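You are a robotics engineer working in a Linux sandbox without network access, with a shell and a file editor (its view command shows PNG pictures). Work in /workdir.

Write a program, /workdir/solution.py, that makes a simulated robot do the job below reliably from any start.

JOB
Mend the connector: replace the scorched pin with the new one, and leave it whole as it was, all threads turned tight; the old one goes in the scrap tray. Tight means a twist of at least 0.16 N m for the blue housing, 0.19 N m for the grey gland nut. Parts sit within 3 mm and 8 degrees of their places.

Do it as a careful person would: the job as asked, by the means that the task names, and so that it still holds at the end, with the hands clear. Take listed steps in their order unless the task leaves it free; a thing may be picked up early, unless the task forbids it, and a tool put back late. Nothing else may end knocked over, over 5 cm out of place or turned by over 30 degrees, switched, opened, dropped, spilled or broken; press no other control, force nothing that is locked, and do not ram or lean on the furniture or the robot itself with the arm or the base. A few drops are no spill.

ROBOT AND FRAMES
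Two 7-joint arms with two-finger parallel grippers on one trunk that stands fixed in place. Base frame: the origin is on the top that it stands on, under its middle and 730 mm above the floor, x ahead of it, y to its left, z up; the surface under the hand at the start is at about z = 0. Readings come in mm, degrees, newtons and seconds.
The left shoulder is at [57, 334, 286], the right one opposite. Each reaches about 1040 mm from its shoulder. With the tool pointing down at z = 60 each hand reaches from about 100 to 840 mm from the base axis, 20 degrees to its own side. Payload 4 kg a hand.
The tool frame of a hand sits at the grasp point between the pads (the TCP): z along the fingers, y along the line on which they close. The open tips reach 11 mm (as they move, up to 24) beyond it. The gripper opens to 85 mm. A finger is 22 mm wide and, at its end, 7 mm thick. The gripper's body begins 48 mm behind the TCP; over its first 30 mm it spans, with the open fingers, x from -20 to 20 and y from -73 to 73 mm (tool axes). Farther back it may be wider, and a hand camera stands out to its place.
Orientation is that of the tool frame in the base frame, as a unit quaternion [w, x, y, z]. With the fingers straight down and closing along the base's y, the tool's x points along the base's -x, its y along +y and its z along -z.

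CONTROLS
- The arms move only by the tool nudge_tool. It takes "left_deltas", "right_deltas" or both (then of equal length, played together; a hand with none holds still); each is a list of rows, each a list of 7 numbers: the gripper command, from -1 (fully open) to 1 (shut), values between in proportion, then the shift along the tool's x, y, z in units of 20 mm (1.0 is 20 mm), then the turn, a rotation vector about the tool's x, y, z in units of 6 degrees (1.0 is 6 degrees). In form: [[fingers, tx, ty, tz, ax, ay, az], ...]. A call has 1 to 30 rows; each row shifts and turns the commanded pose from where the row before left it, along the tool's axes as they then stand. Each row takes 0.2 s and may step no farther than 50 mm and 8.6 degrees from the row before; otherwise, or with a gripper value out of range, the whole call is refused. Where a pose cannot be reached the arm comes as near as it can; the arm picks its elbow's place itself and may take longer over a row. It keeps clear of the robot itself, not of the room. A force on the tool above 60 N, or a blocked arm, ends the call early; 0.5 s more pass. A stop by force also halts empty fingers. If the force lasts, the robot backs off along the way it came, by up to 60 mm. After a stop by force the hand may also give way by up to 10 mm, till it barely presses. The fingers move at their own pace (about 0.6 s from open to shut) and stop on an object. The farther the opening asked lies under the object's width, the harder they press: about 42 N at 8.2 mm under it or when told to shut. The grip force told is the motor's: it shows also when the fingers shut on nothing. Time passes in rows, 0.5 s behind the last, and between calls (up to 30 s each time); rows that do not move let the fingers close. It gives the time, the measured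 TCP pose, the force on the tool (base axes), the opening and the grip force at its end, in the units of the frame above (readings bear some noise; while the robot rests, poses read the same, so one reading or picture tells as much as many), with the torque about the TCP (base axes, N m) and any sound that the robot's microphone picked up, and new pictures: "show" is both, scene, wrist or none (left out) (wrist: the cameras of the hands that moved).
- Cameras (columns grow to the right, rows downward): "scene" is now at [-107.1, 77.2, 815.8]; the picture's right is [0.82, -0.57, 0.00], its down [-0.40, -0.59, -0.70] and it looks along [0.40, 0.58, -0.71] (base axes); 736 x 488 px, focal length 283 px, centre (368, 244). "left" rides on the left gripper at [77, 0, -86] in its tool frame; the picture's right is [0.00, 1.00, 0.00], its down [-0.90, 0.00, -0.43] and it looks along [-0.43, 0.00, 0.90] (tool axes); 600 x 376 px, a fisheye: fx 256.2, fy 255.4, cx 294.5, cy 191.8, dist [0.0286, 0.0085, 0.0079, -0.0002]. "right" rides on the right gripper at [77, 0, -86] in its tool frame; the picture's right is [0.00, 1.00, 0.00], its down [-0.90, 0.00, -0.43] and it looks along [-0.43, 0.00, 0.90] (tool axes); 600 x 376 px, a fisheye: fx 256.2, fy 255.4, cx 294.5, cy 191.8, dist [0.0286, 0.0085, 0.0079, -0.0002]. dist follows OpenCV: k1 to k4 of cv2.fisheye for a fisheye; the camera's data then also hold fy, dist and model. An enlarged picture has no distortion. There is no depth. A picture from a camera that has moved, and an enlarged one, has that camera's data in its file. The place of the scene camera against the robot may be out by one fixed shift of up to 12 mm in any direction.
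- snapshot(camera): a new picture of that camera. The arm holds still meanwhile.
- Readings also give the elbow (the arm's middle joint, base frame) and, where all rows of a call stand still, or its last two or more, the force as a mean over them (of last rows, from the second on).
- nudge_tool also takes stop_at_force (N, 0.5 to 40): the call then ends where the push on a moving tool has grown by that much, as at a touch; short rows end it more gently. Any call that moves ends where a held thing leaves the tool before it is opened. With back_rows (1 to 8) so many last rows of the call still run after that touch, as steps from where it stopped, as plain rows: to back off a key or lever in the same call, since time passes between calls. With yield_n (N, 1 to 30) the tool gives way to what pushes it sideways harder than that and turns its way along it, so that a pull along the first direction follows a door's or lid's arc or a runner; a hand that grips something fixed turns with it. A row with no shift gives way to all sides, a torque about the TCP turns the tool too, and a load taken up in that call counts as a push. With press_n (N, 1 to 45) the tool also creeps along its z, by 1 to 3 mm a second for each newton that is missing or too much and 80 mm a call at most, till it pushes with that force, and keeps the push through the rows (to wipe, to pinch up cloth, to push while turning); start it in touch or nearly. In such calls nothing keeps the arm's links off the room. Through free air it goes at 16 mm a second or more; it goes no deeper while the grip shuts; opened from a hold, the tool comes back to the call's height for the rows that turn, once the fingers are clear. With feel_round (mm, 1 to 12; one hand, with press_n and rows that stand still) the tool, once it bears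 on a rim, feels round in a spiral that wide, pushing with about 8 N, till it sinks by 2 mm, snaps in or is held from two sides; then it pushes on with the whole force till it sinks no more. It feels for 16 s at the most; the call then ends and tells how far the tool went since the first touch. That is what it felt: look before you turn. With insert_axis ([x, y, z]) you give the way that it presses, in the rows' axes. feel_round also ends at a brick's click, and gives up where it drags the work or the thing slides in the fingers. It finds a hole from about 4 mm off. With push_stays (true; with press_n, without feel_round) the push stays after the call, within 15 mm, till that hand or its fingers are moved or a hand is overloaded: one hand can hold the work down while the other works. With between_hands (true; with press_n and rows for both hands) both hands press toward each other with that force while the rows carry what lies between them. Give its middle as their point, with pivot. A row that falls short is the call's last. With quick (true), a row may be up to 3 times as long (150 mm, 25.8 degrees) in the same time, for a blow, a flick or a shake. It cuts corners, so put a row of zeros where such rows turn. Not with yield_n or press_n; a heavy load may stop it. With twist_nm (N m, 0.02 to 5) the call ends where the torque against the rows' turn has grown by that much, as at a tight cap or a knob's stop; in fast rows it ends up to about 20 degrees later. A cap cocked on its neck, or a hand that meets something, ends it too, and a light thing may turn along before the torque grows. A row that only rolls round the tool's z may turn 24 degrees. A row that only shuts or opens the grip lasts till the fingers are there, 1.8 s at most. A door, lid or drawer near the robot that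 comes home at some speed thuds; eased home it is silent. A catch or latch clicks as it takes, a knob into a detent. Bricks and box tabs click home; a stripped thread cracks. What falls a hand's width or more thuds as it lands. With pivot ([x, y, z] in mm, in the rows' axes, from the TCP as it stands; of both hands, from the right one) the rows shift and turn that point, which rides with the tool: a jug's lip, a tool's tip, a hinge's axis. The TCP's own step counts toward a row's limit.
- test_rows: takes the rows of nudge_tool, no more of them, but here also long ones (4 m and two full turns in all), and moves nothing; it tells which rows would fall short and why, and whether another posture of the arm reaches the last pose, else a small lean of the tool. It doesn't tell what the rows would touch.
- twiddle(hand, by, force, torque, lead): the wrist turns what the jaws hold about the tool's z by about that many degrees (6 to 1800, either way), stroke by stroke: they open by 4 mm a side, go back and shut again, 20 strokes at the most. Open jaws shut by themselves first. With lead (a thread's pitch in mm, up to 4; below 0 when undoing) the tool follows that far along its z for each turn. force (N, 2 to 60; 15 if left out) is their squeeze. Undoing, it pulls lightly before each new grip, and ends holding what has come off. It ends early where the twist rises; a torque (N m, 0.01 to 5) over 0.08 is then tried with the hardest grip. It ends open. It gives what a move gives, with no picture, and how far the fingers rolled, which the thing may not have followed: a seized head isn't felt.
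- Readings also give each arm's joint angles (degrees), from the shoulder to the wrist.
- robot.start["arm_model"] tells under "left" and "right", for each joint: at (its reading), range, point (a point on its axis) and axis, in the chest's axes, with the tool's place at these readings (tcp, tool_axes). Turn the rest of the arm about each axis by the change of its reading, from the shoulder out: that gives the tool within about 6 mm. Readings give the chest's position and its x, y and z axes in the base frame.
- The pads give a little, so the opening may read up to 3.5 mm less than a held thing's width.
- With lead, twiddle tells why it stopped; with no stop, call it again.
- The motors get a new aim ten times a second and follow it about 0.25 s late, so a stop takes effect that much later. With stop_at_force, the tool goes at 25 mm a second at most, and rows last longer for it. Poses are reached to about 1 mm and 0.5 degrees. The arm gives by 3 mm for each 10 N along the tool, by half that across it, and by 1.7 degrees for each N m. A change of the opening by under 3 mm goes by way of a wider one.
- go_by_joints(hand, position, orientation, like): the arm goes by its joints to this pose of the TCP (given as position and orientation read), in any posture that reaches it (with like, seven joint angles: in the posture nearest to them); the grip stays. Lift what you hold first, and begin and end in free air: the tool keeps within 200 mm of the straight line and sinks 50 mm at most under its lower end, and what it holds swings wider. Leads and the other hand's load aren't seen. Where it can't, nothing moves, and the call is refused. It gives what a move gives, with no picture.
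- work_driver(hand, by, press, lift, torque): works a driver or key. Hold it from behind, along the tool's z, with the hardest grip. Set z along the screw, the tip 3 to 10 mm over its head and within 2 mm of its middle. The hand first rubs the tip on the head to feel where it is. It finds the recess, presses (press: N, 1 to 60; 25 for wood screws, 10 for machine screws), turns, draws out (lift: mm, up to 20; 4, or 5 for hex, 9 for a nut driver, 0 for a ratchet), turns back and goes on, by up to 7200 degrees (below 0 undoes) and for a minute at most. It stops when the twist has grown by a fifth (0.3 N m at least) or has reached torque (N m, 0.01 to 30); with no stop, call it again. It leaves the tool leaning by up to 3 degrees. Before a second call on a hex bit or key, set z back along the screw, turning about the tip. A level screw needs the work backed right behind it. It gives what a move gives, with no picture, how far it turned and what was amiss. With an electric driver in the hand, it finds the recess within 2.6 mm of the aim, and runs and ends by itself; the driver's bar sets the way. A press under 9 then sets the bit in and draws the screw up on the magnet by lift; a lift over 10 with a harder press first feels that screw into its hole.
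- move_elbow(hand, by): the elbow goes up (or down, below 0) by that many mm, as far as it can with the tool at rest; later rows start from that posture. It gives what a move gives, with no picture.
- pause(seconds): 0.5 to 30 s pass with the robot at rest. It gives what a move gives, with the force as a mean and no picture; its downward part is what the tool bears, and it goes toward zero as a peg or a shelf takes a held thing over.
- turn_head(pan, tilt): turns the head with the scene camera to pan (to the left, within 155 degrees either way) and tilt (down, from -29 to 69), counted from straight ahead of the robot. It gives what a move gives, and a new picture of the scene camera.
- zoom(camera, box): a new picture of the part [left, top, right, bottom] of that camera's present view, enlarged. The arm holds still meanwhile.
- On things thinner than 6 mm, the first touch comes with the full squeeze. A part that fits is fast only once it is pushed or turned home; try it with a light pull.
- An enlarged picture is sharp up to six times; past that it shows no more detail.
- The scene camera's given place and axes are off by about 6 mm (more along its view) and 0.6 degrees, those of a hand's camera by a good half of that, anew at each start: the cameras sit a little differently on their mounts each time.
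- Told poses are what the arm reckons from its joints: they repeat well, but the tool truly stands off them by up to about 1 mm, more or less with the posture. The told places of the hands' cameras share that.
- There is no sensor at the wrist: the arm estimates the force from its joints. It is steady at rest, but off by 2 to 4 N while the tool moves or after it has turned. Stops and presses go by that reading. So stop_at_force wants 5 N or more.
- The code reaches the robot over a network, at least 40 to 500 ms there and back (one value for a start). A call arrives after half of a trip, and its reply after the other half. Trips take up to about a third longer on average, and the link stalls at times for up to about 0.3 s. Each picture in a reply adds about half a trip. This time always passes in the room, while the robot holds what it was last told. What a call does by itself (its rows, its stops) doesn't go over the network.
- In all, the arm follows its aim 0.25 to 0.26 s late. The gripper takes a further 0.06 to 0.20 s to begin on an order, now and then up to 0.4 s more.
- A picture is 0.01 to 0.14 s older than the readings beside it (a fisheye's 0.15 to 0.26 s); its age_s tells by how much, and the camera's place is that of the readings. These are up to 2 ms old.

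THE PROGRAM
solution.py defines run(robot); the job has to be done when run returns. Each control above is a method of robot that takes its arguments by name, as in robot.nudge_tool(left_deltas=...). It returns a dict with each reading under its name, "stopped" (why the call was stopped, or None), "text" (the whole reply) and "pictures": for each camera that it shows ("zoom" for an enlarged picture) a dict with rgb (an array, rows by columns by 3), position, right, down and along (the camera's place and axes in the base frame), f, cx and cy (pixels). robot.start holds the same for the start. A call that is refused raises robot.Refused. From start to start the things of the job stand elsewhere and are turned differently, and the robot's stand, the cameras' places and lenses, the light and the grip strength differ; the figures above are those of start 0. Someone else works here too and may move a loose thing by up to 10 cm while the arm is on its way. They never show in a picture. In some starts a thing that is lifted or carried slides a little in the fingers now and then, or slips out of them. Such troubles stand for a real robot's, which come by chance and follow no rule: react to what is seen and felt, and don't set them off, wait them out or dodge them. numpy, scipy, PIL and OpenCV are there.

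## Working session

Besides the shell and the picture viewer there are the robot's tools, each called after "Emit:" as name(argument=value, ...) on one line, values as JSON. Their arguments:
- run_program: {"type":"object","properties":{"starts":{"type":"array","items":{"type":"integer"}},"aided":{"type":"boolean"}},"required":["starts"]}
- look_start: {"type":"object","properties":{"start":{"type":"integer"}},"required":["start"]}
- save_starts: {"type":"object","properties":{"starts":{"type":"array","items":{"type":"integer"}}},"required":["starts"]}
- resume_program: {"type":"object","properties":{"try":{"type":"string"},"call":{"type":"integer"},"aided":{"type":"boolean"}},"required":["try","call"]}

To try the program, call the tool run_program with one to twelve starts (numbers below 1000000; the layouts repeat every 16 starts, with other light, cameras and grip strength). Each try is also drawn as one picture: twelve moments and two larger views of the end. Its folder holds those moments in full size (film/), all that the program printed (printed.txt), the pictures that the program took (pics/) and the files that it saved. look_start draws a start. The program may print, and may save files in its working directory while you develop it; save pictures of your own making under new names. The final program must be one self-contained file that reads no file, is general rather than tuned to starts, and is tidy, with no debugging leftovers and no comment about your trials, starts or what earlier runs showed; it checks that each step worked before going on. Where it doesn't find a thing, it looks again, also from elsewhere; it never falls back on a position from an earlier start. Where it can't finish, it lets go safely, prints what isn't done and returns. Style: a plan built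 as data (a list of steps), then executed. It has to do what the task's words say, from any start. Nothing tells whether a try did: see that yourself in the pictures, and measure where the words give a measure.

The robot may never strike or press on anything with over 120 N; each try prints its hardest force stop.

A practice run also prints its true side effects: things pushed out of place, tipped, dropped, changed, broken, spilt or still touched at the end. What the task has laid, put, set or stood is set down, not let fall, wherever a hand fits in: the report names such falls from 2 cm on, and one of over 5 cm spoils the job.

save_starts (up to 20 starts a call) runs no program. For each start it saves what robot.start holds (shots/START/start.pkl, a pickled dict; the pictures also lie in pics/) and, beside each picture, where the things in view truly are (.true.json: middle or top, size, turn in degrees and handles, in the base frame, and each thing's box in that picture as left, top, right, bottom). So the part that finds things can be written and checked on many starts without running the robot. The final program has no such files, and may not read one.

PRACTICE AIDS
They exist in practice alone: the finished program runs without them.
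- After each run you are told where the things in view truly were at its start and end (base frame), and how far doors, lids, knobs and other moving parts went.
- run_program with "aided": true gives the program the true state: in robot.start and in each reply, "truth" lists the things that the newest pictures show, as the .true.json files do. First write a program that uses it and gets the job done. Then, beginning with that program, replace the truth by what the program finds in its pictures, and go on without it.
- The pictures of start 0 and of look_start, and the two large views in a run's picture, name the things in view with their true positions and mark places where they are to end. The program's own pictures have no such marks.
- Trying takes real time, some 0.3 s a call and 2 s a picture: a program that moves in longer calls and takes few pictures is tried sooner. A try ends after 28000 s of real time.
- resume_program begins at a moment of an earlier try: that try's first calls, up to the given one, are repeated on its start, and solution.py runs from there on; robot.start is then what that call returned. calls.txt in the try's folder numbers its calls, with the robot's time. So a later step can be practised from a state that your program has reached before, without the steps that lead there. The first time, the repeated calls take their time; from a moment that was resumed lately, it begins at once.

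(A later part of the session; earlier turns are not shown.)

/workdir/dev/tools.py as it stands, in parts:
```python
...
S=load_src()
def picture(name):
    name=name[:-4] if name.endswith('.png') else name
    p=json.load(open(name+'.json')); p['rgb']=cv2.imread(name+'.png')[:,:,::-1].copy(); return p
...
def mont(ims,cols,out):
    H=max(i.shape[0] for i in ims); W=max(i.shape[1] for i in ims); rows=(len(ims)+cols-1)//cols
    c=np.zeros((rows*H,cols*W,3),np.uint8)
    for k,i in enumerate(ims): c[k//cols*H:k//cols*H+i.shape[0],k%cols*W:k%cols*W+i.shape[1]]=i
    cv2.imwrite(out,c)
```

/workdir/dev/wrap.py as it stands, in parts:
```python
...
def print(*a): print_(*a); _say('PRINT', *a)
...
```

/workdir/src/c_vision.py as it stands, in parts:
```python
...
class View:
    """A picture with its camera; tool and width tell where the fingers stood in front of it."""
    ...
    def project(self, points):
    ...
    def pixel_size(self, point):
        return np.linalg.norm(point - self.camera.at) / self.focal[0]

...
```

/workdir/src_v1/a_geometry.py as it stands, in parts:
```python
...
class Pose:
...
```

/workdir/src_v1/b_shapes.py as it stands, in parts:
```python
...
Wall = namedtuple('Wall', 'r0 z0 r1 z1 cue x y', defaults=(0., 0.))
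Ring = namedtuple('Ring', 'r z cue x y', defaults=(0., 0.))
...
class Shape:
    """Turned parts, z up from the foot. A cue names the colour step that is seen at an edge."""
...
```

```bash
cd /workdir && sed -n 421,900p src/e_job.py
```

```text
    def laying_arc(self, part, point, yaw):
        """The TCP's way that lays the part on the point; an upright pin is stood on its tip and swung down about it."""
        axes = tool_axes(yaw, LEAN)
        axis, reach = axes @ part.held.axis, part.held.inner(UP * 17)[2]
        toward = heading(yaw) * np.sign(axis @ heading(yaw))
        tilt = np.arctan2(axis @ toward, axis[2])
        if part is not self.old_pin or tilt > np.radians(74):
            at = at_height(point - axes @ part.held.outer(UP * part.shape.height / 2), point[2] + self.hang(LEAN))
            return [at + UP * rise for rise in np.linspace(3, -2, 4)]
        tip = point + UP * 1.5 - toward * part.shape.height / 2
        return [tip + reach * (toward * np.sin(angle) + UP * np.cos(angle)) - axes @ part.held.outer(UP * reach)
                for angle in np.linspace(tilt, np.radians(74), 14)]

    def lay(self, part, point, yaws):
        """Lays the held part down on the point, at the first of the yaws where the hand is clear and in reach."""
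        hand, skin = self.hand, self.skin(part)
        skin = skin[skin[:, 2] > point[2] + TRAY.height]
        for yaw in yaws:
            arc = self.laying_arc(part, point, yaw)
            stances = [(at, yaw, LEAN) for at in (arc[0], arc[len(arc) // 2], arc[-1])]
            if all(self.room_for_hand(skin, *stance, part.opening) >= 12 for stance in stances) and hand.reaches(*stances):
                break
        else:
            raise Trouble(f'there is no way to lay the {part.name} down')
        self.fly_over(arc[0] + UP * 30, yaw, LEAN)
        self.check_grip()
        self.lower(arc[0] + UP * 3)
        hand.play([Pose(at, hand.aim.axes) for at in arc], stop_at_force=12.)
        part.pose = hand.tool @ part.held
        hand.fingers(part.opening)
        part.held, part.lost = None, True
        hand.move(hand.aim.at + UP * 30, pace=10)

    def lay_aside(self, part):
        """Lays a part that is held crosswise on the open board, pointing so that it can be stood up from there."""
        point = self.free_spot(part, 95).at

        def suits(yaw):
            pose = part.resting(tool_axes(yaw, LEAN) @ part.held.axes, point)
            return pose.lean < 70 or self.slanted_grip(part, pose, PITCHES)

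        self.lay(part, point, filter(suits, self.hand.easy_yaw + np.array([0, 45, -45, 90, -90, 135, -135])))

    def stance(self, part, foot, yaw):
        """The hand's place, yaw and pitch that hold the part upright with its foot there."""
        pitch = part.pitch * (abs(part.pitch) > .8)
        facing = bearing(tool_axes(yaw, pitch) @ part.held.axes[:, 0])
        if part is self.keeper and apart(foot, self.base.at) < 20:
            yaw += nearest_angle(self.base.yaw - facing, 0, 120)
        elif part is self.liner and apart(foot, self.base.at) < 20 and abs(pitch) < 12:
            as_before = nearest_angle(yaw + part.facing - facing, self.hand.easy_yaw)
            yaw = as_before if abs(as_before - self.hand.easy_yaw) < 150 else yaw
        return foot - tool_axes(yaw, pitch) @ part.held.at, yaw, pitch

    def slanted_yaw(self, part, foot):
        """The yaw with the most room at which the arm can stand a part there that it holds at a slant."""
        hand, skin = self.hand, self.skin(part)
        stances = [self.stance(part, foot, hand.easy_yaw + turned) for turned in sorted(range(-165, 166, 15), key=abs)]
        for at, yaw, pitch in sorted(stances, key=lambda stance: -self.room_for_hand(skin, *stance, part.opening)):
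            if hand.reaches((at + UP * 100, yaw, pitch), (at, yaw, pitch)):
                return yaw
        raise Trouble(f'the arm cannot stand the {part.name} up')

    def put(self, part, spot=None):
        """Sets the held part down on a spot of the board or, with none, into the connector."""
        hand = self.hand
        thread = UP * THREAD * (part is self.housing)
        goal = spot or self.seat(part).shifted(thread)
        depth = 0. if spot else part.depth - thread[2]
        yaw = self.best_yaw(part, goal) if abs(part.pitch) < 12 else self.slanted_yaw(part, goal.at)
        self.fly_over(*self.stance(part, goal.at + UP * (depth + CLEARANCE), yaw))
        for nudge in ((0, 0, 0), (0, 0, 0), (1, 0, 0), (-1, 0, 0), (0, 1, 0), (0, -1, 0)):
            view = self.check_hold(42)
            if not spot:
                if not self.refit_base(view):
                    self.find_base()
                    raise Trouble('the connector was not where it had been')
                goal = self.seat(part).shifted(thread + nudge)
            at, yaw, pitch = self.stance(part, goal.at, yaw)
            hand.move(at_height(at, max(at[2] + depth + 4, hand.aim.at[2])), yaw, pitch, 8)
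            halts = [depth + 4, 5] if depth and part.width > 20 else [depth + 4]
            for halt in halts:
                if not hand.feel(UP * (at[2] + halt - hand.aim.at[2]), 4., 9.):
                    break
                hand.settle(part.held.at, goal.at, 2. if spot else .45)
            else:
                hand.feel(-UP * (halts[-1] + 6), 2.5)
            self.check_hold()
            if part.pose.at[2] < goal.at[2] + 1.8 and (spot or apart(part.pose.at, self.seat(part).at) < 1.5):
                break
            hand.move(self.stance(part, at_height(part.pose.at, goal.at[2] + depth + 10), yaw)[0], pace=6)
            if spot:
                self.floor[1][np.linalg.norm(self.floor[0] - spot.at, axis=1) < 50] = 0
                raise Trouble('the place on the board is taken')
        else:
            raise Trouble(f'the {part.name} does not go in')
        part.pose = upright(part.pose.at, part.pose.yaw)
        self.let_go()
        part.seated = not spot
        if not self.remeasure(part, 2.) or part.pose.at[2] > goal.at[2] + 2:
            part.lost = True
            raise Trouble(f'the {part.name} does not sit where it was put')

    def let_go(self):
        hand, part = self.hand, self.load
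        hand.fingers(part.opening)
        part.held = None
        hand.move(hand.aim.at - hand.aim.axis * (part.shape.height + 12 + finger_reach(part.opening) - part.grip), pace=12)

    # ------------------------------------------------------------ the steps

    def find_connector(self):
        """Finds the connector from afar, then goes round it to calibrate the hand's camera on it."""
        foot = BOARD_LEVEL + self.housing.seat[2]
        sightings = [] if self.hand else [View(picture) for picture in self.robot.start['pictures'].values()]
        pans = [0, 50, -50, 100, -100]
        while True:
            guess, quality = best_fit(found for view in sightings for found in blue_housings(view, foot))
            if quality > .33:
                break
            if not pans:
                raise Trouble('the connector is not to be seen')
            sightings = [View(self.robot.turn_head(pan=pans.pop(0), tilt=45)['pictures']['scene'])]
        hand = self.hand = self.hand or Hand(self.robot, 'left' if guess.at[1] > 0 else 'right')
        hand.fingers(85)
        hand.move(at_height(guess.at, max(hand.aim.at[2], foot + 240)), pitch=0)
        hand.note_posture()
        hand.move(guess.at + UP * 200, hand.easy_yaw + 135)
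        guess, quality = best_fit(scan(hand.snapshot(), HOUSING, guess, 140, 2.5))
        if quality < .35:
            raise Trouble('the connector is not where it seemed to be')
        close, self.views = [], []
        for turned, pitch in ((135, 0), (45, 0), (45, 22), (-45, 22), (-45, 0), (-135, 0)):
            yaw = hand.easy_yaw + turned
            hand.move(guess.at + UP * 125 + heading(yaw) * pitch * .8, yaw, pitch)
            close.append(hand.look(guess.at + UP * 55, 55))
            if not pitch:
                self.views.append(hand.snapshot())
        hand.mount, pose, quality = calibrate(close, HOUSING, guess)
        if quality < .7:
            hand.mount = None
            raise Trouble('the views of the connector do not agree')
        for view in self.views:
            view.correct(hand.mount)
        self.set_base(upright(pose.at - self.housing.seat, hand.easy_yaw + 180))

    def survey(self):
        """Finds the tray, the new pin and the bare part of the board."""
        hand, views = self.hand, self.views
        if not views:
            for turned in (-135, -45, 45, 135):
                self.fly_over(self.base.at + UP * 230, hand.easy_yaw + turned)
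                views.append(hand.snapshot())
        self.views = []
        self.floor = bare_board(views, self.base.at)
        trays = [(apart(tray.at, view.camera.at), tray) for view in views for tray in [find_tray(view, self.base.at, 320)] if tray]
        if not trays:
            raise Trouble('the scrap tray is not to be seen')
        self.tray = min(trays, key=lambda entry: entry[0])[1]
        stocked, others = NEW_PIN + BLOCK.moved(-2 * UP), [(HOUSING, self.housing.pose)]
        guesses = [pose for view in views for pose, _ in scan(view, stocked, upright(self.base.at + 2 * UP), 240, 1.3, others)[:6]]

        def agreement(pose):
            return sum(found.quality for found in ranking(scan(view, stocked, pose, 1.3, 1.3, others) for view in views)[:3])

        for guess in sorted(guesses, key=agreement, reverse=True):
            if np.linalg.norm(self.floor[0] - guess.at, axis=1).min() > 20:
                continue
            self.block, self.new_pin.pose = guess.shifted(-2 * UP), guess
            self.fly_over(guess.at + UP * 150, hand.easy_yaw)
            if self.remeasure(self.new_pin):
                self.block = self.new_pin.pose.shifted(-2 * UP)
                return
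        self.block = self.new_pin.pose = None
        raise Trouble('the new pin is not to be seen')

    def park(self, name):
        part = self.parts[name]
        if part.lost:
            self.search(part)
        if part.held or part.pose.lean > 6 or apart(part.pose.at, self.base.at) < 95:
            self.take(part)
            self.put(part, self.free_spot(part, 95 if part is self.housing else 40))

    def tell_pins(self):
        """Finds how the pins stand, and which of them is the scorched one."""
        self.fly_over(self.base.at + UP * 135, self.hand.easy_yaw)
        self.hand.fingers(self.liner.opening)
        view = self.hand.look(self.base.at + UP * 75, 42)
        shape = SHROUD + GOOD_PINS + ANY_PIN.moved(self.old_pin.seat) + KEEPER.moved(self.keeper.seat)
        best = best_fit(fit([view], shape, upright(self.base.at, yaw), [2, 2, .1, 0, 0, 6]) for yaw in range(0, 120, 8))
        if best.quality < .6:
            self.find_base()
            raise Trouble('the pins are not to be seen')
        cap = np.array([2.7 * heading(angle) + UP * 84 for angle in range(0, 360, 30)])
        shine = [np.median(view.colours(best.pose.outer(place + cap)[None])[0, :, :2].sum(-1)) for place in PIN_PLACES]
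        if min(shine) > .65 * np.median(shine):
            self.hand.easy_yaw += 25
            raise Trouble('no pin looks scorched')
        self.set_base(upright(at_height(best.pose.at, self.board), best.pose.yaw + 120 * int(np.argmin(shine))))

    def look_at_tray(self):
        for turned in (35, -35, 0):
            self.fly_over(self.tray.at + UP * 160, self.hand.easy_yaw + turned, LEAN)
            tray = find_tray(self.hand.snapshot(), self.tray.at, 200)
            if tray:
                self.tray = tray
                return
        raise Trouble('the scrap tray is not to be seen')

    def scrap(self, name):
        """Lays the pin down flat in the tray."""
        hand, pin = self.hand, self.parts[name]
        if not pin.seated and not pin.held and apart(pin.middle, self.tray.at) < 70 and self.lies_in_tray(pin):
            return
        self.take(pin)
        self.look_at_tray()
        self.check_hold()
        yaws = sorted(hand.easy_yaw + np.arange(-90, 91, 7.5),
                      key=lambda yaw: abs(nearest_angle(yaw - self.tray.yaw, 0, 180)) + abs(yaw - hand.easy_yaw) / 2)
        self.lay(pin, self.tray.at + UP * TRAY_FLOOR, yaws)
        if not self.lies_in_tray(pin):
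            raise Trouble('the scorched pin is not in the tray')

    def lies_in_tray(self, pin):
        self.look_at_tray()
        view, floor = self.hand.look(self.tray.at, 75), self.tray.at + UP * TRAY_FLOOR
        guesses = [pin.resting(turn(UP * way) @ turn([0, pin.lying, 0]), floor) for way in range(0, 360, 8)]
        pose, quality = best_fit(ranking(scan(view, pin.shape, guess, 40, 2.) for guess in guesses))
        pin.lost = quality < .45 or (np.abs(self.tray.inner(pose.outer(UP * 31))[:2]) > TRAY_SIZE / 2 - 5).any()
        if not pin.lost:
            pin.pose = pose
        return not pin.lost

    def install(self, name):
        part = self.parts[name]
        if part.lost:
            self.search(part)
        thread = THREAD * (part is self.housing)
        if part.held or not part.seated or part.pose.at[2] > self.seat(part).at[2] + thread + 2:
            self.take(part)
            self.put(part)

    def surround(self, height, opening):
        """Brings the open fingers round the connector, that high over the housing's foot."""
        hand, housing = self.hand, self.housing
        self.hover(housing, hand.easy_yaw + STROKE / 2)
        at = housing.pose.at + UP * height
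        hand.fingers(opening)
        hand.move(at_height(at, hand.aim.at[2]))
        self.lower(at)
        hand.settle(np.zeros(3), at, .6)

    def twist_tight(self, squeeze, torque, lead):
        """Turns on with a light squeeze, so that the holder stays, till the twist has been reached."""
        hand, housing = self.hand, self.housing
        for force in (squeeze, squeeze, squeeze, squeeze, 2 * squeeze, 3 * squeeze):
            hand.twiddle(by=40, force=force, torque=torque, lead=lead)
            if hand.stopped:
                break
        tight = 'torque' in (hand.stopped or '')
        hand.fingers(housing.opening)
        self.hover(housing, hand.yaw)
        if not tight:
            raise Trouble('the twist does not rise')

    def tighten_housing(self):
        hand, housing = self.hand, self.housing
        self.install(housing.name)
        self.surround(housing.grip, housing.opening)
        while self.thread_left > 90:
            angle = (self.thread_left - 70) / np.ceil((self.thread_left - 70) / STROKE)
            hand.fingers(0)
            self.thread_left = self.thread_left - angle if hand.twist(angle, LEAD) else 0.
            self.wind(hand.easy_yaw + STROKE / 2)
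        housing.pose = self.seat(housing)
        self.twist_tight(8, .3, LEAD)
        if housing.pose.at[2] > self.seat(housing).at[2] + 3:
            self.take(housing)
            raise Trouble('the housing jammed before it was home')

    def tighten_nut(self):
        self.surround(self.housing.shape.height + 6, 52)
        self.twist_tight(13, .3, 2)

    def stand_clear(self):
        self.hand.move(at_height(self.hand.aim.at, self.board + 280))

    # ------------------------------------------------------------ after trouble

    def recover(self):
        """Takes note of a lost load, and lifts an empty hand out of the work."""
        if not self.hand or not self.base:
            return
        hand = self.hand
        try:
            self.check_grip()
        except Trouble as trouble:
            print(f'  {trouble}')
        if not self.load:
            hand.resync()
            hand.feel(UP * max(self.safe_level(hand.aim.at, hand.aim.at, hand.pitch) - hand.aim.at[2], 5), 5., 15.)
        if hand.cramped and not (self.load and self.load.seated):
            hand.feel(UP * max(self.board + 300 - hand.aim.at[2], 5), 10., 15.)
            hand.relax(self.base.at + UP * 300)

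    def give_up(self):
        """Sets down what is held, and stands clear."""
        part = self.load
        if part and not part.seated and part.shape.radius > 10:
            try:
                self.put(part, self.free_spot(part, 40))
            except (Trouble, self.robot.Refused):
                self.recover()
        if self.load:
            self.hand.feel(-UP * (self.hand.aim.at[2] - self.board), 4.)
            self.let_go()
        if self.base:
            self.stand_clear()


PLAN = [
    ('find the connector', Job.find_connector),
    ('find the tray, the new pin and room to work', Job.survey),
    ('unscrew the housing and set it aside', Job.park, 'housing'),
    ('set aside the liner with the cord clamp', Job.park, 'liner'),
    ('tell which pin is scorched', Job.tell_pins),
    ('set aside the pin keeper', Job.park, 'keeper'),
    ('lay the scorched pin in the scrap tray', Job.scrap, 'scorched pin'),
    ('put in the new pin', Job.install, 'new pin'),
    ('put back the pin keeper', Job.install, 'keeper'),
    ('put back the liner with the cord clamp', Job.install, 'liner'),
    ('put back the housing', Job.install, 'housing'),
    ('screw the housing tight', Job.tighten_housing),
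    ('screw the gland nut tight', Job.tighten_nut),
    ('stand clear', Job.stand_clear),
]


def carry_out(job, title, action, *arguments):
    """Does one step of the plan, trying again after trouble; tells whether it is done."""
    for attempt in range(ATTEMPTS):
        try:
            if attempt:
                job.recover()
            action(job, *arguments)
            return True
        except (Trouble, job.robot.Refused) as trouble:
            print(f'{title}: {trouble}')
    return False


def run(robot):
    job = Job(robot)
    for number, step in enumerate(PLAN):
        if not carry_out(job, *step):
            carry_out(job, 'let go', Job.give_up)
            print('Not done: ' + '; '.join(title for title, *_ in PLAN[number:-1]))
            return
    print('The connector is mended and the scorched pin lies in the scrap tray.')
```

```bash
cd /workdir && cat dev/wrap.py dev/faults.py dev/ev.py dev/sum.py dev/tools.py; diff src_v1/e_job.py src/e_job.py | sed -n 1,200p | grep -n "" | head -0; sed -n '/def search/,/def check_grip/p' src_v1/e_job.py; ls runs | tail -20; ls runs/028*
```

```text
# ======== development wrapper (not part of the final program)
import time as _time, pickle as _pk, sys as _sys, traceback as _tb
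_LOG = open('log.txt', 'a')
def _say(*a): print_(*a, file=_LOG, flush=True)
print_ = print
def print(*a): print_(*a); _say('PRINT', *a)
_T = {}; _N = [0]; _VIEWS = []
def _r(x, n=1): return np.round(np.asarray(x, float), n).tolist()
class _Spy:
    def __init__(s, robot): s._r = robot; s.start = robot.start; s.Refused = robot.Refused
    def __getattr__(s, name):
        def call(**k):
            caller = '<'.join(f.name for f in _tb.extract_stack()[-2:-8:-1] if f.name not in ('play', 'carry_out', 'run', '_run', 'wrapped'))
            r = _HOOK(s._r, name, k, caller) if _HOOK else None
            r = r or getattr(s._r, name)(**k); _N[0] += 1
            for t in r.pop('truth', None) or []:
                n = t['name']
                if 'centre' in t and any(x in n for x in ('pin', 'housing', 'clamp', 'liner', 'shroud', 'tray', 'steel')):
                    o = _T.get(n); _T[n] = t
                    if o and (np.abs(np.subtract(o['centre'], t['centre'])).max() > 1.5 or abs(o['tilt'] - t['tilt']) > 1 or abs(o['yaw'] - t['yaw']) > 3):
                        _say('      T', n, t['centre'], t['yaw'], t['tilt'], t['foot_top_z'])
            if 'left_position' in r:
                w, x, y, z = r['left_orientation']; R = Rotation.from_quat([x, y, z, w]).as_matrix(); yaw = bearing(R[:, 1]) - 90
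                extra = [l for l in r['text'].split('\n') if not l.startswith(('clock', 'left_', 'right_', 'chest', 'head pan', 'left joints allow', 'right joints allow'))]
                _say(f"#{_N[0]} {caller[:44]} t={r['clock']:.0f} p={_r(r['left_position'])} yaw={yaw:.0f} pit={np.degrees(np.arctan2(-R[:, 2] @ heading(yaw), -R[2, 2])):.1f} f={_r(r['left_force'], 0)} w={r['left_width']} j={[int(r['left_joint angles'][i]) for i in (0,1,2,6)]}", ' | '.join(extra).split('; the commanded')[0][:200])
            else: _say(f'#{_N[0]} {caller[:44]} {name}', r['text'][:160] if name == 'test_rows' else '')
            return r
        return call
_HOOK = None
_NAMES = {id(v): k for k, v in list(globals().items()) if isinstance(v, Shape)}
_fit, _scan, _cal = fit, scan, calibrate
_BEST = {}
def _flush():
    for k, (n, q, txt) in _BEST.items(): _say(f'      {k} x{n}', txt)
    _BEST.clear()
def _note(key, q, txt):
    n, q0, t0 = _BEST.get(key, (0, -1, ''))
    _BEST[key] = (n + 1, q, txt) if q > q0 else (n + 1, q0, t0)
def fit(views, shape, guess, *a, **k):
    f = _fit(views, shape, guess, *a, **k); view = views[0]
    h = view.tool.inverse() @ f.pose if view.tool else f.pose
    _note('fit ' + _NAMES.get(id(shape), 'mix'), f.quality, f'q={f.quality:.2f} at={_r(f.pose.at)} yaw={f.pose.yaw:.1f} lean={f.pose.lean:.1f} hand={_r(h.at)}')
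    return f
_locate = locate
def locate(views, shape, guesses, grid, others):
    t = _time.process_time(); r = _locate(views, shape, guesses, grid, others); _BEST.clear()
    _pk.dump(([(v.picture, v.tool.at, v.tool.axes, v.width, v.camera.at, v.camera.axes) for v in views], _NAMES[id(shape)], [(g.at, g.axes, x) for g, x in guesses], grid,
              [([tuple(w) for w in o.walls], [tuple(w) for w in o.rings], p.at, p.axes) for o, p in others]), open(f'loc{_N[0]}.pkl', 'wb'))
    _say('   LOCATE', _NAMES[id(shape)], f'q={r.quality:.2f}', r.pose and f'mid={_r(r.pose.outer(UP * shape.height / 2))} lean={r.pose.lean:.0f} way={bearing(r.pose.axis):.0f}', f'{_time.process_time() - t:.0f}s')
    return r
def calibrate(*a):
    m, p, q = _cal(*a); _flush(); _say('   CAL', _r(m.at, 2), _r(turn_vector(m.axes), 2), _r(p.at, 2), round(q, 2)); return m, p, q
_say0 = _say
def _say(*a):
    if _BEST and not str(a[0]).startswith('      '): _flush()
    _say0(*a)
_run, _carry = run, carry_out
def carry_out(job, title, *a):
    global _JOB
    _JOB = job; _say('STEP', title); return _carry(job, title, *a)
def run(robot):
    for t in robot.start.get('truth', []) or []:
        if 'centre' in t: _T[t['name']] = t
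    try: _run(_Spy(robot))
    finally: _say('END')

# ======== development fault injection (not part of the final program)
import random as _random
_rng = _random.Random(); _done = set()
_SLIP = dict(p=1., low=15, high=70, kick=6, only=None)
def _slip(robot, name, k, caller):
    if name != 'nudge_tool' or not caller.startswith('feel<take') or not _JOB.load: return
    part = _JOB.load; key = (part.name, bool(part.seated))
    if key in _done or (_SLIP['only'] and key not in _SLIP['only']) or abs(_JOB.hand.pitch) > 3: return
    _done.add(key)
    if _rng.random() > _SLIP['p']: return
    h = _rng.uniform(_SLIP['low'], _SLIP['high']); n = int(np.ceil(h / 5))
    free = (part.depth - 6 * (part.name == 'housing') if part.seated else 28 * (part.name == 'new pin')) + 4
    d = heading(_rng.uniform(0, 360)) * _rng.uniform(0, _SLIP['kick']) * (h > free) / 20
    tilt = _rng.uniform(-1, 1) * _SLIP.get('tilt', 0) * (h > free + 6)
    _say('FAULT slip', key, round(h), _r(d * 20), round(tilt)); print_('FAULT slip', key, round(h))
    robot.nudge_tool(left_deltas=[[1, 0, 0, -h / n / 20, 0, 0, 0]] * n, stop_at_force=12); _N[0] += 1
    loose = 1 - 2 * (part.width + 3.2) / 85
    more = int(np.ceil(max(part.shape.height - part.grip + 28 - h, 10) / 5))
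    robot.nudge_tool(left_deltas=[[1, d[0] / 5, d[1] / 5, 0, 0, tilt / 30, 0]] * 5 + [[loose, 0, 0, -.2, 0, 0, 0]] * 3 + [[loose, 0, 0, -.25, 0, 0, 0]] * more + [[loose, 0, 0, 0, 0, -tilt / 30, 0]] * 5); _N[0] += 1
    r = robot.nudge_tool(left_deltas=[[1, 0, 0, 0, 0, 0, 0]])
    r['stopped'] = 'the held thing left the tool'
    return r
_HOOK = _slip
import sys,glob,re
# events of a batch: faults, prints, searches and the truth beside them
for d in sorted(glob.glob('/workdir/runs/%s*'%sys.argv[1]), key=lambda x:int(x.split('start')[-1])):
    print('==',d); T={}
    for i,l in enumerate(open(d+'/log.txt')):
        l=l.rstrip()
        m=re.match(r'\s+T (.*?) (\[.*)',l)
        if m: T[m.group(1)]=m.group(2)
        if l.startswith(('FAULT','PRINT')): print(i+1,l[:130])
        if 'LOCATE' in l:
            n={'HOUSING':['blue housing'],'LINER':['white liner','black cord clamp'],'KEEPER':['red pin keeper'],'OLD_PIN':['scorched pin'],'NEW_PIN':['new pin']}[l.split()[1]]
            print(i+1,l.strip(),' | T',*[T.get(x) for x in n])
import sys,glob,re,os
for d in sorted(glob.glob('/workdir/runs/%s_*'%sys.argv[1]), key=lambda x:int(x.split('start')[-1])):
    L=open(d+'/log.txt').read().split('\n') if os.path.exists(d+'/log.txt') else []
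    t=[re.search(r' t=(\d+)',l) for l in L]; t=[m.group(1) for m in t if m]
    print('==',os.path.basename(d),'t=',t[-1:] , 'calls',sum(l.startswith('#') for l in L))
    step=''
    for i,l in enumerate(L):
        if l.startswith('STEP'): step=l[5:]
        if l.startswith('PRINT') and 'is mended' not in l: print('   ',i+1,l[:200])
        m=re.search(r'fit (\w+) x(\d+) q=([\d.]+)',l)
        if m and float(m.group(3))<float(sys.argv[2] if len(sys.argv)>2 else .7): print('   ',i+1,step[:22],l.strip()[:110])
        if 'CAL' in l and float(l.split()[-1])<.9: print('   ',l)
        if 'fall short' in l: print('   ',i+1,'short')
    import collections
    c=collections.Counter()
    for l in L:
        if l.startswith('STEP'): step=l[5:]
        if re.match(r'#\d+ look<check_hold<put',l): c[step]+=1
    print('    puts:',{k:v for k,v in c.items() if v!=2})
import sys, json, glob, os, cv2, numpy as np
sys.path.insert(0,'/workdir')
def load_src(files=None):
    g={'__name__':'sol'}
    import types
    m=types.ModuleType('sol'); sys.modules['sol']=m
    src=''.join(open(f).read() for f in (files or sorted(glob.glob('/workdir/src/*.py'))))
    exec(compile(src,'sol','exec'),m.__dict__)
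    return m
S=load_src()
def picture(name):
    name=name[:-4] if name.endswith('.png') else name
    p=json.load(open(name+'.json')); p['rgb']=cv2.imread(name+'.png')[:,:,::-1].copy(); return p
CAM=S.Pose(np.array([77.,0,-86]),np.array([[0,1,0],[-.9,0,-.43],[-.43,0,.9]]).T)
u,_,vt=np.linalg.svd(CAM.axes); CAM.axes=u@vt
def view(name,width=None,mount=None):
    v=S.View(picture(name),mount=mount)
    if width is not None: v.tool=v.told@CAM.inverse(); v.width=width
    return v
def draw(v,items,out=None,scale=1.,reach=1.):
    im=cv2.resize(np.ascontiguousarray(v.picture['rgb'][:,:,::-1]),None,fx=scale,fy=scale,interpolation=cv2.INTER_CUBIC)
    for it in items:
        sh,po=it[:2]; ot=it[2] if len(it)>2 else ()
        P,A,g,w=v.edges(sh,po,reach,ot)
        for p,gg,ww in zip(v.project(P),g,w):
            c=(0,255,0) if abs(gg)<.4 and ww>.5 else ((0,255,255) if ww>.5 else (255,0,255))
            cv2.circle(im,tuple(int(x) for x in (p+.5)*scale*16-8),16,c,-1,cv2.LINE_AA,4)
    if out: cv2.imwrite(out,im)
    return im
def mont(ims,cols,out):
    H=max(i.shape[0] for i in ims); W=max(i.shape[1] for i in ims); rows=(len(ims)+cols-1)//cols
    c=np.zeros((rows*H,cols*W,3),np.uint8)
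    for k,i in enumerate(ims): c[k//cols*H:k//cols*H+i.shape[0],k%cols*W:k%cols*W+i.shape[1]]=i
    cv2.imwrite(out,c)
    def search(self, part):
        """Looks for a part that is not where it was, from one side after another."""
        part.lost = True
        spins = range(0, 120, 15) if part is self.keeper else [0]
        for yaw in self.hand.easy_yaw + np.array([0, 110, -110]):
            self.overview(at_height(part.pose.at, self.board), yaw)
            pose = None
            if apart(part.pose.at, self.base.at) < 40 or part is self.new_pin:
                home = self.seat(part) if apart(part.pose.at, self.base.at) < 40 else self.block.shifted(2 * UP)
                guesses = [upright(home.at + UP * rise, self.base.yaw + spin)
                           for rise in np.arange(0, part.depth + 1, 6) for spin in spins]
                pose = self.measure(self.hand.look(home.at + UP * 30, 60), part, guesses, 4, [2, 2, 4, 0, 0, 8 * (len(spins) > 1)])
            if pose is None:
                view = self.hand.look(at_height(part.pose.at, self.board), 150)
                pose = self.measure(view, part, self.rests(part), 135, [4, 4, 6, 0, 0, 8 * (len(spins) > 1)])
            if pose:
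                part.pose, part.lost = pose, False
                part.seated = apart(pose.at, self.seat(part).at) < 8 and pose.at[2] > self.seat(part).at[2] - 8
                return
        raise Trouble(f'the {part.name} is not to be seen')

    def check_grip(self):
025_start22
025_start23
025_start24
025_start25
025_start26
025_start27
025_start28
025_start29
026_start1
026_start2
026_start3
026_start4
027_start1
027_start2
027_start3
027_start4
028_start5
028_start6
028_start7
028_start8
runs/028_start5:
calls.txt
film
film.png
loc136.pkl
loc140.pkl
loc176.pkl
loc219.pkl
loc223.pkl
loc227.pkl
loc232.pkl
loc236.pkl
loc240.pkl
loc245.pkl
loc249.pkl
loc253.pkl
loc258.pkl
loc262.pkl
loc266.pkl
loc271.pkl
loc275.pkl
loc279.pkl
loc284.pkl
loc288.pkl
loc292.pkl
loc297.pkl
loc301.pkl
loc305.pkl
loc55.pkl
loc92.pkl
loc96.pkl
log.txt
pics
printed.txt
solution.py

runs/028_start6:
calls.txt
film
film.png
loc103.pkl
loc108.pkl
loc112.pkl
loc116.pkl
loc121.pkl
loc125.pkl
loc129.pkl
loc134.pkl
loc138.pkl
loc142.pkl
loc147.pkl
loc151.pkl
loc155.pkl
loc160.pkl
loc164.pkl
loc185.pkl
loc213.pkl
loc218.pkl
loc236.pkl
loc276.pkl
loc280.pkl
loc284.pkl
loc289.pkl
loc293.pkl
loc297.pkl
loc302.pkl
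loc306.pkl
loc310.pkl
loc315.pkl
loc319.pkl
loc323.pkl
loc328.pkl
loc332.pkl
loc336.pkl
loc341.pkl
loc345.pkl
loc349.pkl
loc354.pkl
loc358.pkl
loc362.pkl
loc57.pkl
loc95.pkl
loc99.pkl
log.txt
pics
printed.txt
solution.py

runs/028_start7:
calls.txt
film
film.png
loc103.pkl
loc141.pkl
loc145.pkl
loc149.pkl
loc187.pkl
loc227.pkl
loc231.pkl
loc235.pkl
loc53.pkl
loc95.pkl
loc99.pkl
log.txt
pics
printed.txt
solution.py

runs/028_start8:
calls.txt
film
film.png
loc133.pkl
loc169.pkl
loc209.pkl
loc213.pkl
loc217.pkl
loc222.pkl
loc226.pkl
loc230.pkl
loc235.pkl
loc239.pkl
loc243.pkl
loc248.pkl
loc252.pkl
loc256.pkl
loc261.pkl
loc265.pkl
loc269.pkl
loc274.pkl
loc278.pkl
loc282.pkl
loc287.pkl
loc291.pkl
loc295.pkl
loc337.pkl
loc376.pkl
loc385.pkl
loc413.pkl
loc417.pkl
loc421.pkl
loc439.pkl
loc55.pkl
loc93.pkl
log.txt
pics
printed.txt
solution.py
```

```bash
cd /workdir && python3 dev/ev.py 028 | cut -c1-230 | awk '!/not to be seen/ || c++<6' | head -150; nproc
```

```text
== /workdir/runs/028_start5
59 FAULT slip ('housing', True) 27 [0.0, -0.0, 0.0] 0
63 PRINT unscrew the housing and set it aside: the housing slipped out of the fingers
71 LOCATE HOUSING q=0.88 mid=[400.2, 549.2, 115.4] lean=0 way=85 17s  | T [400.0, 548.0, 111.0] -78.0 0 [72.0, 150.0]
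112 FAULT slip ('liner', True) 23 [-0.0, -0.0, 0.0] 0
115 PRINT set aside the liner with the cord clamp: the liner slipped out of the fingers
123 LOCATE LINER q=0.75 mid=[399.8, 548.6, 105.0] lean=2 way=94 18s  | T None None
128 LOCATE LINER q=0.64 mid=[399.9, 548.7, 105.8] lean=2 way=142 24s  | T None None
177 FAULT slip ('keeper', True) 40 [-2.5, -3.5, 0.0] 0
181 PRINT set aside the pin keeper: the keeper slipped out of the fingers
189 LOCATE KEEPER q=0.74 mid=[396.4, 547.5, 107.8] lean=0 way=132 20s  | T [396.0, 547.0, 108.0] -135.0 0 [94.0, 121.0]
194 LOCATE KEEPER q=0.80 mid=[396.3, 547.6, 107.6] lean=0 way=-177 26s  | T [396.0, 547.0, 108.0] -135.0 0 [94.0, 121.0]
233 FAULT slip ('scorched pin', True) 33 [-0.0, 0.0, 0.0] 0
236 PRINT lay the scorched pin in the scrap tray: the scorched pin slipped out of the fingers
244 LOCATE OLD_PIN q=0.80 mid=[403.5, 562.4, 63.4] lean=1 way=-80 41s  | T None
291 FAULT slip ('new pin', False) 26 [-0.0, -0.0, 0.0] 0
294 PRINT put in the new pin: the new pin slipped out of the fingers
302 LOCATE NEW_PIN q=0.58 mid=[353.9, 425.6, 44.7] lean=2 way=-2 40s  | T None
307 LOCATE NEW_PIN q=0.59 mid=[351.3, 425.1, 43.4] lean=6 way=-0 34s  | T None
312 LOCATE NEW_PIN q=0.69 mid=[388.0, 549.5, 66.1] lean=22 way=-96 84s  | T None
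313 PRINT put in the new pin: the new pin lies where the hand cannot get at it
319 LOCATE NEW_PIN q=0.56 mid=[354.6, 426.0, 44.0] lean=1 way=85 39s  | T None
324 LOCATE NEW_PIN q=0.63 mid=[354.3, 426.9, 44.2] lean=1 way=-91 33s  | T None
329 LOCATE NEW_PIN q=0.59 mid=[519.3, 569.8, 44.2] lean=7 way=160 81s  | T None
330 PRINT put in the new pin: the new pin is not to be seen
336 LOCATE NEW_PIN q=0.57 mid=[353.7, 425.5, 43.5] lean=1 way=51 39s  | T None
341 LOCATE NEW_PIN q=0.63 mid=[354.6, 426.7, 44.1] lean=1 way=-86 41s  | T None
346 LOCATE NEW_PIN q=0.53 mid=[191.2, 490.2, 1.9] lean=91 way=44 82s  | T None
347 PRINT put in the new pin: the new pin is not to be seen
353 LOCATE NEW_PIN q=0.57 mid=[353.8, 426.1, 43.1] lean=1 way=-68 37s  | T None
358 LOCATE NEW_PIN q=0.65 mid=[354.0, 426.4, 43.5] lean=1 way=-57 40s  | T None
363 LOCATE NEW_PIN q=0.60 mid=[517.8, 570.0, 43.2] lean=1 way=68 85s  | T None
364 PRINT put in the new pin: the new pin is not to be seen
370 LOCATE NEW_PIN q=0.54 mid=[353.8, 425.5, 42.6] lean=1 way=-56 36s  | T None
375 LOCATE NEW_PIN q=0.64 mid=[354.2, 427.4, 44.5] lean=2 way=-82 33s  | T None
380 LOCATE NEW_PIN q=0.51 mid=[348.1, 421.0, 35.2] lean=18 way=40 71s  | T None
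381 PRINT put in the new pin: the new pin is not to be seen
387 LOCATE NEW_PIN q=0.60 mid=[354.1, 425.9, 43.8] lean=1 way=41 28s  | T None
392 LOCATE NEW_PIN q=0.64 mid=[354.4, 427.0, 45.0] lean=1 way=-48 29s  | T None
397 LOCATE NEW_PIN q=0.56 mid=[349.7, 421.8, 36.9] lean=18 way=48 66s  | T None
398 PRINT put in the new pin: the new pin is not to be seen
404 LOCATE NEW_PIN q=0.49 mid=[516.7, 569.7, 35.3] lean=4 way=174 31s  | T None
409 LOCATE NEW_PIN q=0.62 mid=[354.2, 426.9, 44.9] lean=1 way=-55 35s  | T None
414 LOCATE NEW_PIN q=0.63 mid=[517.4, 569.4, 44.6] lean=2 way=71 73s  | T None
415 PRINT put in the new pin: the new pin is not to be seen
418 PRINT Not done: put in the new pin; put back the pin keeper; put back the liner with the cord clamp; put back the housing; screw t
== /workdir/runs/028_start6
62 FAULT slip ('housing', True) 68 [1.7, 1.2, 0.0] 0
67 PRINT unscrew the housing and set it aside: the housing slipped out of the fingers
74 LOCATE HOUSING q=0.80 mid=[399.9, 550.2, 114.1] lean=0 way=-134 17s  | T [400.0, 548.0, 111.0] -73.0 0 [72.0, 150.0]
116 FAULT slip ('liner', True) 66 [3.9, 1.3, 0.0] 0
121 PRINT set aside the liner with the cord clamp: the liner slipped out of the fingers
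130 LOCATE LINER q=0.40 mid=[503.4, 447.0, 42.9] lean=6 way=40 24s  | T [488.0, 555.0, 32.0] -50.0 156 [7.0, 58.0] [536.0, 553.0, 23.0] -24.0 133 [-3.0, 50.0]
135 LOCATE LINER q=0.39 mid=[509.6, 443.0, 18.1] lean=89 way=44 23s  | T [488.0, 555.0, 32.0] -50.0 156 [7.0, 58.0] [536.0, 553.0, 23.0] -24.0 133 [-3.0, 50.0]
140 LOCATE LINER q=0.51 mid=[564.7, 373.8, 9.4] lean=86 way=-42 36s  | T [488.0, 555.0, 32.0] -50.0 156 [7.0, 58.0] [536.0, 553.0, 23.0] -24.0 133 [-3.0, 50.0]
147 LOCATE LINER q=0.47 mid=[393.8, 553.8, 58.5] lean=94 way=128 21s  | T [488.0, 555.0, 32.0] -50.0 156 [7.0, 58.0] [536.0, 553.0, 23.0] -24.0 133 [-3.0, 50.0]
152 LOCATE LINER q=0.50 mid=[385.4, 554.5, 117.0] lean=20 way=142 22s  | T [488.0, 555.0, 32.0] -50.0 156 [7.0, 58.0] [536.0, 553.0, 23.0] -24.0 133 [-3.0, 50.0]
157 LOCATE LINER q=0.51 mid=[565.0, 375.3, 10.9] lean=86 way=-63 40s  | T [488.0, 555.0, 32.0] -50.0 156 [7.0, 58.0] [536.0, 553.0, 23.0] -24.0 133 [-3.0, 50.0]
164 LOCATE LINER q=0.43 mid=[504.2, 445.8, 40.8] lean=6 way=52 24s  | T [488.0, 555.0, 32.0] -50.0 156 [7.0, 58.0] [536.0, 553.0, 23.0] -24.0 133 [-3.0, 50.0]
169 LOCATE LINER q=0.50 mid=[385.3, 555.2, 117.7] lean=19 way=141 26s  | T [488.0, 555.0, 32.0] -50.0 156 [7.0, 58.0] [536.0, 553.0, 23.0] -24.0 133 [-3.0, 50.0]
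174 LOCATE LINER q=0.54 mid=[564.7, 374.8, 10.2] lean=86 way=-63 43s  | T [488.0, 555.0, 32.0] -50.0 156 [7.0, 58.0] [536.0, 553.0, 23.0] -24.0 133 [-3.0, 50.0]
181 LOCATE LINER q=0.35 mid=[545.8, 555.7, 15.2] lean=10 way=179 23s  | T [488.0, 555.0, 32.0] -50.0 156 [7.0, 58.0] [536.0, 553.0, 23.0] -24.0 133 [-3.0, 50.0]
186 LOCATE LINER q=0.52 mid=[385.2, 554.9, 119.2] lean=19 way=144 25s  | T [488.0, 555.0, 32.0] -50.0 156 [7.0, 58.0] [536.0, 553.0, 23.0] -24.0 133 [-3.0, 50.0]
191 LOCATE LINER q=0.49 mid=[619.9, 537.2, 18.5] lean=85 way=-42 41s  | T [488.0, 555.0, 32.0] -50.0 156 [7.0, 58.0] [536.0, 553.0, 23.0] -24.0 133 [-3.0, 50.0]
198 LOCATE LINER q=0.41 mid=[393.8, 550.3, 63.3] lean=82 way=169 20s  | T [488.0, 555.0, 32.0] -50.0 156 [7.0, 58.0] [536.0, 553.0, 23.0] -24.0 133 [-3.0, 50.0]
203 LOCATE LINER q=0.51 mid=[385.9, 556.4, 120.8] lean=20 way=167 20s  | T [488.0, 555.0, 32.0] -50.0 156 [7.0, 58.0] [536.0, 553.0, 23.0] -24.0 133 [-3.0, 50.0]
208 LOCATE LINER q=0.56 mid=[623.3, 536.9, 14.9] lean=78 way=-40 35s  | T [488.0, 555.0, 32.0] -50.0 156 [7.0, 58.0] [536.0, 553.0, 23.0] -24.0 133 [-3.0, 50.0]
215 LOCATE LINER q=0.75 mid=[509.5, 433.0, 14.3] lean=1 way=121 24s  | T [488.0, 555.0, 32.0] -50.0 156 [7.0, 58.0] [536.0, 553.0, 23.0] -24.0 133 [-3.0, 50.0]
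220 LOCATE LINER q=0.50 mid=[385.0, 554.8, 121.8] lean=17 way=139 26s  | T [488.0, 555.0, 32.0] -50.0 156 [7.0, 58.0] [536.0, 553.0, 23.0] -24.0 133 [-3.0, 50.0]
236 FAULT slip ('keeper', True) 43 [-1.2, -3.4, 0.0] 0
240 PRINT set aside the pin keeper: the keeper slipped out of the fingers
248 LOCATE KEEPER q=0.77 mid=[395.6, 550.0, 106.2] lean=1 way=-45 28s  | T [395.0, 549.0, 108.0] -136.0 0 [94.0, 121.0]
278 PRINT set aside the pin keeper: the place on the board is taken
279 FAULT slip ('keeper', False) 35 [4.0, -2.3, 0.0] 0
284 PRINT set aside the pin keeper: the keeper slipped out of the fingers
292 LOCATE KEEPER q=0.92 mid=[517.2, 599.6, -0.7] lean=173 way=-147 25s  | T [519.0, 599.0, 24.0] -136.0 0 [10.0, 37.0]
293 PRINT set aside the pin keeper: the keeper lies where the hand cannot get at it
299 LOCATE KEEPER q=0.78 mid=[518.5, 600.4, 22.9] lean=0 way=-166 26s  | T [519.0, 599.0, 24.0] -136.0 0 [10.0, 37.0]
310 FAULT slip ('scorched pin', True) 25 [-0.0, 0.0, 0.0] 0
313 PRINT lay the scorched pin in the scrap tray: the scorched pin slipped out of the fingers
321 LOCATE OLD_PIN q=0.83 mid=[402.4, 562.8, 61.1] lean=1 way=-84 41s  | T None
365 FAULT slip ('new pin', False) 21 [-0.0, 0.0, 0.0] 0
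368 PRINT put in the new pin: the new pin slipped out of the fingers
376 LOCATE NEW_PIN q=0.55 mid=[353.3, 425.3, 44.5] lean=4 way=92 36s  | T None
381 LOCATE NEW_PIN q=0.60 mid=[351.9, 424.8, 38.7] lean=4 way=40 37s  | T None
386 LOCATE NEW_PIN q=0.67 mid=[388.4, 550.5, 67.6] lean=22 way=-96 72s  | T None
387 PRINT put in the new pin: the new pin lies where the hand cannot get at it
393 LOCATE NEW_PIN q=0.49 mid=[353.1, 426.7, 42.5] lean=1 way=-78 30s  | T None
398 LOCATE NEW_PIN q=0.58 mid=[353.4, 427.2, 42.4] lean=2 way=-99 28s  | T None
403 LOCATE NEW_PIN q=0.57 mid=[535.1, 723.2, 20.5] lean=95 way=47 63s  | T None
410 LOCATE NEW_PIN q=0.59 mid=[353.3, 426.5, 41.5] lean=1 way=-110 29s  | T None
415 LOCATE NEW_PIN q=0.56 mid=[481.1, 577.8, 2.7] lean=89 way=-133 37s  | T None
420 LOCATE NEW_PIN q=0.53 mid=[356.8, 428.1, 73.0] lean=20 way=47 73s  | T None
427 LOCATE NEW_PIN q=0.55 mid=[352.8, 425.6, 40.6] lean=1 way=-104 40s  | T None
432 LOCATE NEW_PIN q=0.61 mid=[481.4, 577.3, 0.6] lean=90 way=-133 37s  | T None
437 LOCATE NEW_PIN q=0.55 mid=[356.8, 428.6, 73.2] lean=19 way=46 73s  | T None
444 LOCATE NEW_PIN q=0.62 mid=[353.1, 426.6, 42.0] lean=1 way=-48 33s  | T None
449 LOCATE NEW_PIN q=0.59 mid=[352.4, 426.8, 40.8] lean=3 way=-64 34s  | T None
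454 LOCATE NEW_PIN q=0.54 mid=[350.5, 421.0, 36.6] lean=19 way=56 88s  | T None
461 LOCATE NEW_PIN q=0.54 mid=[352.9, 425.5, 40.6] lean=1 way=82 41s  | T None
466 LOCATE NEW_PIN q=0.61 mid=[352.8, 426.5, 40.8] lean=2 way=-69 35s  | T None
471 LOCATE NEW_PIN q=0.55 mid=[349.6, 425.8, 51.1] lean=20 way=37 71s  | T None
478 LOCATE NEW_PIN q=0.54 mid=[353.3, 426.0, 41.3] lean=1 way=111 38s  | T None
483 LOCATE NEW_PIN q=0.56 mid=[352.4, 426.7, 40.9] lean=3 way=-60 41s  | T None
488 LOCATE NEW_PIN q=0.50 mid=[350.7, 419.5, 34.4] lean=20 way=61 81s  | T None
492 PRINT Not done: put in the new pin; put back the pin keeper; put back the liner with the cord clamp; put back the housing; screw t
== /workdir/runs/028_start7
58 FAULT slip ('housing', True) 69 [-0.9, 0.3, 0.0] 0
62 PRINT unscrew the housing and set it aside: the housing slipped out of the fingers
69 LOCATE HOUSING q=0.77 mid=[399.2, 548.6, 114.8] lean=0 way=-117 19s  | T [400.0, 548.0, 111.0] -73.0 0 [72.0, 150.0]
115 FAULT slip ('liner', True) 53 [-4.4, -2.1, 0.0] 0
120 PRINT set aside the liner with the cord clamp: the liner slipped out of the fingers
128 LOCATE LINER q=0.67 mid=[401.2, 548.6, 105.1] lean=3 way=58 23s  | T [401.0, 548.0, 98.0] -138.0 0 [83.0, 113.0] [402.0, 549.0, 119.0] -138.0 0 [109.0, 128.0]
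133 LOCATE LINER q=0.67 mid=[401.4, 548.3, 105.3] lean=3 way=64 24s  | T [401.0, 548.0, 98.0] -138.0 0 [83.0, 113.0] [402.0, 549.0, 119.0] -138.0 0 [109.0, 128.0]
138 LOCATE LINER q=0.73 mid=[401.8, 549.0, 105.0] lean=1 way=63 38s  | T [401.0, 548.0, 98.0] -138.0 0 [83.0, 113.0] [402.0, 549.0, 119.0] -138.0 0 [109.0, 128.0]
185 FAULT slip ('keeper', True) 37 [0.0, 1.2, 0.0] 0
188 PRINT set aside the pin keeper: the keeper slipped out of the fingers
196 LOCATE KEEPER q=0.66 mid=[398.6, 547.9, 91.8] lean=1 way=-16 25s  | T None
201 LOCATE KEEPER q=0.64 mid=[398.3, 548.5, 92.7] lean=5 way=102 27s  | T None
206 LOCATE KEEPER q=0.67 mid=[398.9, 548.4, 91.2] lean=1 way=68 40s  | T None
246 FAULT slip ('scorched pin', True) 21 [-0.0, 0.0, 0.0] 0
249 PRINT lay the scorched pin in the scrap tray: the scorched pin slipped out of the fingers
257 LOCATE OLD_PIN q=0.77 mid=[401.6, 561.4, 62.1] lean=2 way=-47 41s  | T None
300 FAULT slip ('new pin', False) 47 [-3.1, 0.2, 0.0] 0
304 PRINT put in the new pin: the new pin slipped out of the fingers
312 LOCATE NEW_PIN q=0.69 mid=[355.8, 485.7, 10.6] lean=90 way=47 42s  | T [354.0, 463.0, 15.0] 84.0 86 [5.0, 25.0]
317 LOCATE NEW_PIN q=0.62 mid=[361.1, 485.2, -3.1] lean=91 way=46 42s  | T [354.0, 463.0, 15.0] 84.0 86 [5.0, 25.0]
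322 LOCATE NEW_PIN q=0.59 mid=[334.5, 209.3, 14.1] lean=82 way=-42 67s  | T [354.0, 463.0, 15.0] 84.0 86 [5.0, 25.0]
328 PRINT put in the new pin: something is in the way of the hand
334 PRINT put in the new pin: something is in the way of the hand
340 PRINT put in the new pin: something is in the way of the hand
346 PRINT put in the new pin: something is in the way of the hand
352 PRINT put in the new pin: something is in the way of the hand
358 PRINT put in the new pin: something is in the way of the hand
364 PRINT put in the new pin: something is in the way of the hand
367 PRINT Not done: put in the new pin; put back the pin keeper; put back the liner with the cord clamp; put back the housing; screw t
== /workdir/runs/028_start8
59 FAULT slip ('housing', True) 28 [-0.0, 0.0, 0.0] 0
63 PRINT unscrew the housing and set it aside: the housing slipped out of the fingers
71 LOCATE HOUSING q=0.85 mid=[399.4, 546.8, 115.1] lean=0 way=-152 20s  | T [399.0, 548.0, 111.0] -78.0 0 [72.0, 150.0]
113 FAULT slip ('liner', True) 68 [-0.9, 1.4, 0.0] 0
117 PRINT set aside the liner with the cord clamp: the liner slipped out of the fingers
125 LOCATE LINER q=0.82 mid=[399.1, 549.1, 105.2] lean=3 way=107 21s  | T None [400.0, 550.0, 119.0] -139.0 0 [109.0, 128.0]
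174 FAULT slip ('keeper', True) 35 [0.1, 3.3, 0.0] 0
178 PRINT set aside the pin keeper: the keeper slipped out of the fingers
186 LOCATE KEEPER q=0.79 mid=[401.5, 545.8, 107.9] lean=0 way=-170 23s  | T [402.0, 547.0, 108.0] -135.0 0 [94.0, 121.0]
225 FAULT slip ('scorched pin', True) 33 [-0.0, 0.0, 0.0] 0
228 PRINT lay the scorched pin in the scrap tray: the scorched pin slipped out of the fingers
236 LOCATE OLD_PIN q=0.81 mid=[402.1, 559.0, 62.9] lean=0 way=-22 41s  | T None
279 FAULT slip ('new pin', False) 29 [-0.0, 0.0, 0.0] 0
2
```

```bash
cd /workdir && cat > dev/loc.py <<'EOF'
import pickle, sys, time
from tools import *
def load(path):
    vs, name, guesses, grid, others = pickle.load(open(path,'rb'))
    views=[]
    for pic,ta,tx,w,ca,cx in vs:
        v=S.View(pic,S.Pose(ta,tx),w); v.camera=S.Pose(ca,cx); views.append(v)
    others=[(S.Shape([S.Wall(*w) for w in ws],[S.Ring(*r) for r in rs]),S.Pose(a,x)) for ws,rs,a,x in others]
    return views,name,[(S.Pose(a,x),r) for a,x,r in guesses],grid,others
EOF
cd dev && python3 -c "
from loc import *
ims=[]
for f in ['028_start7/loc227','028_start7/loc231']:
    views,name,g,grid,o=load('/workdir/runs/'+f+'.pkl')
    for v in views:
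        print(v.rgb.shape, v.camera.at, v.pixel_size(np.array([354,463,15.])), v.project(np.array([354,463,15.])))
        im=np.ascontiguousarray(v.picture['rgb'][:,:,::-1]); cv2.circle(im,tuple(int(x) for x in v.project(np.array([354,463,15.]))),70,(0,255,0),1); ims.append(im)
mont(ims,2,'/workdir/tmp/a.png')
"
```

```text
(600, 600, 3) [429.98556078 422.38390412 311.67733702] 0.7485707068469607 [244.0430455  324.16018913]
(600, 600, 3) [338.82463533 497.74788244 312.17769712] 0.7275057471915047 [315.88814785 271.39651475]
(600, 600, 3) [276.50115243 434.69822992 312.37753631] 0.749418485506134 [357.794373   322.39738313]
(600, 600, 3) [401.63323126 481.10729557 311.576804  ] 0.7307501528992697 [267.40900585 281.90475149]
```

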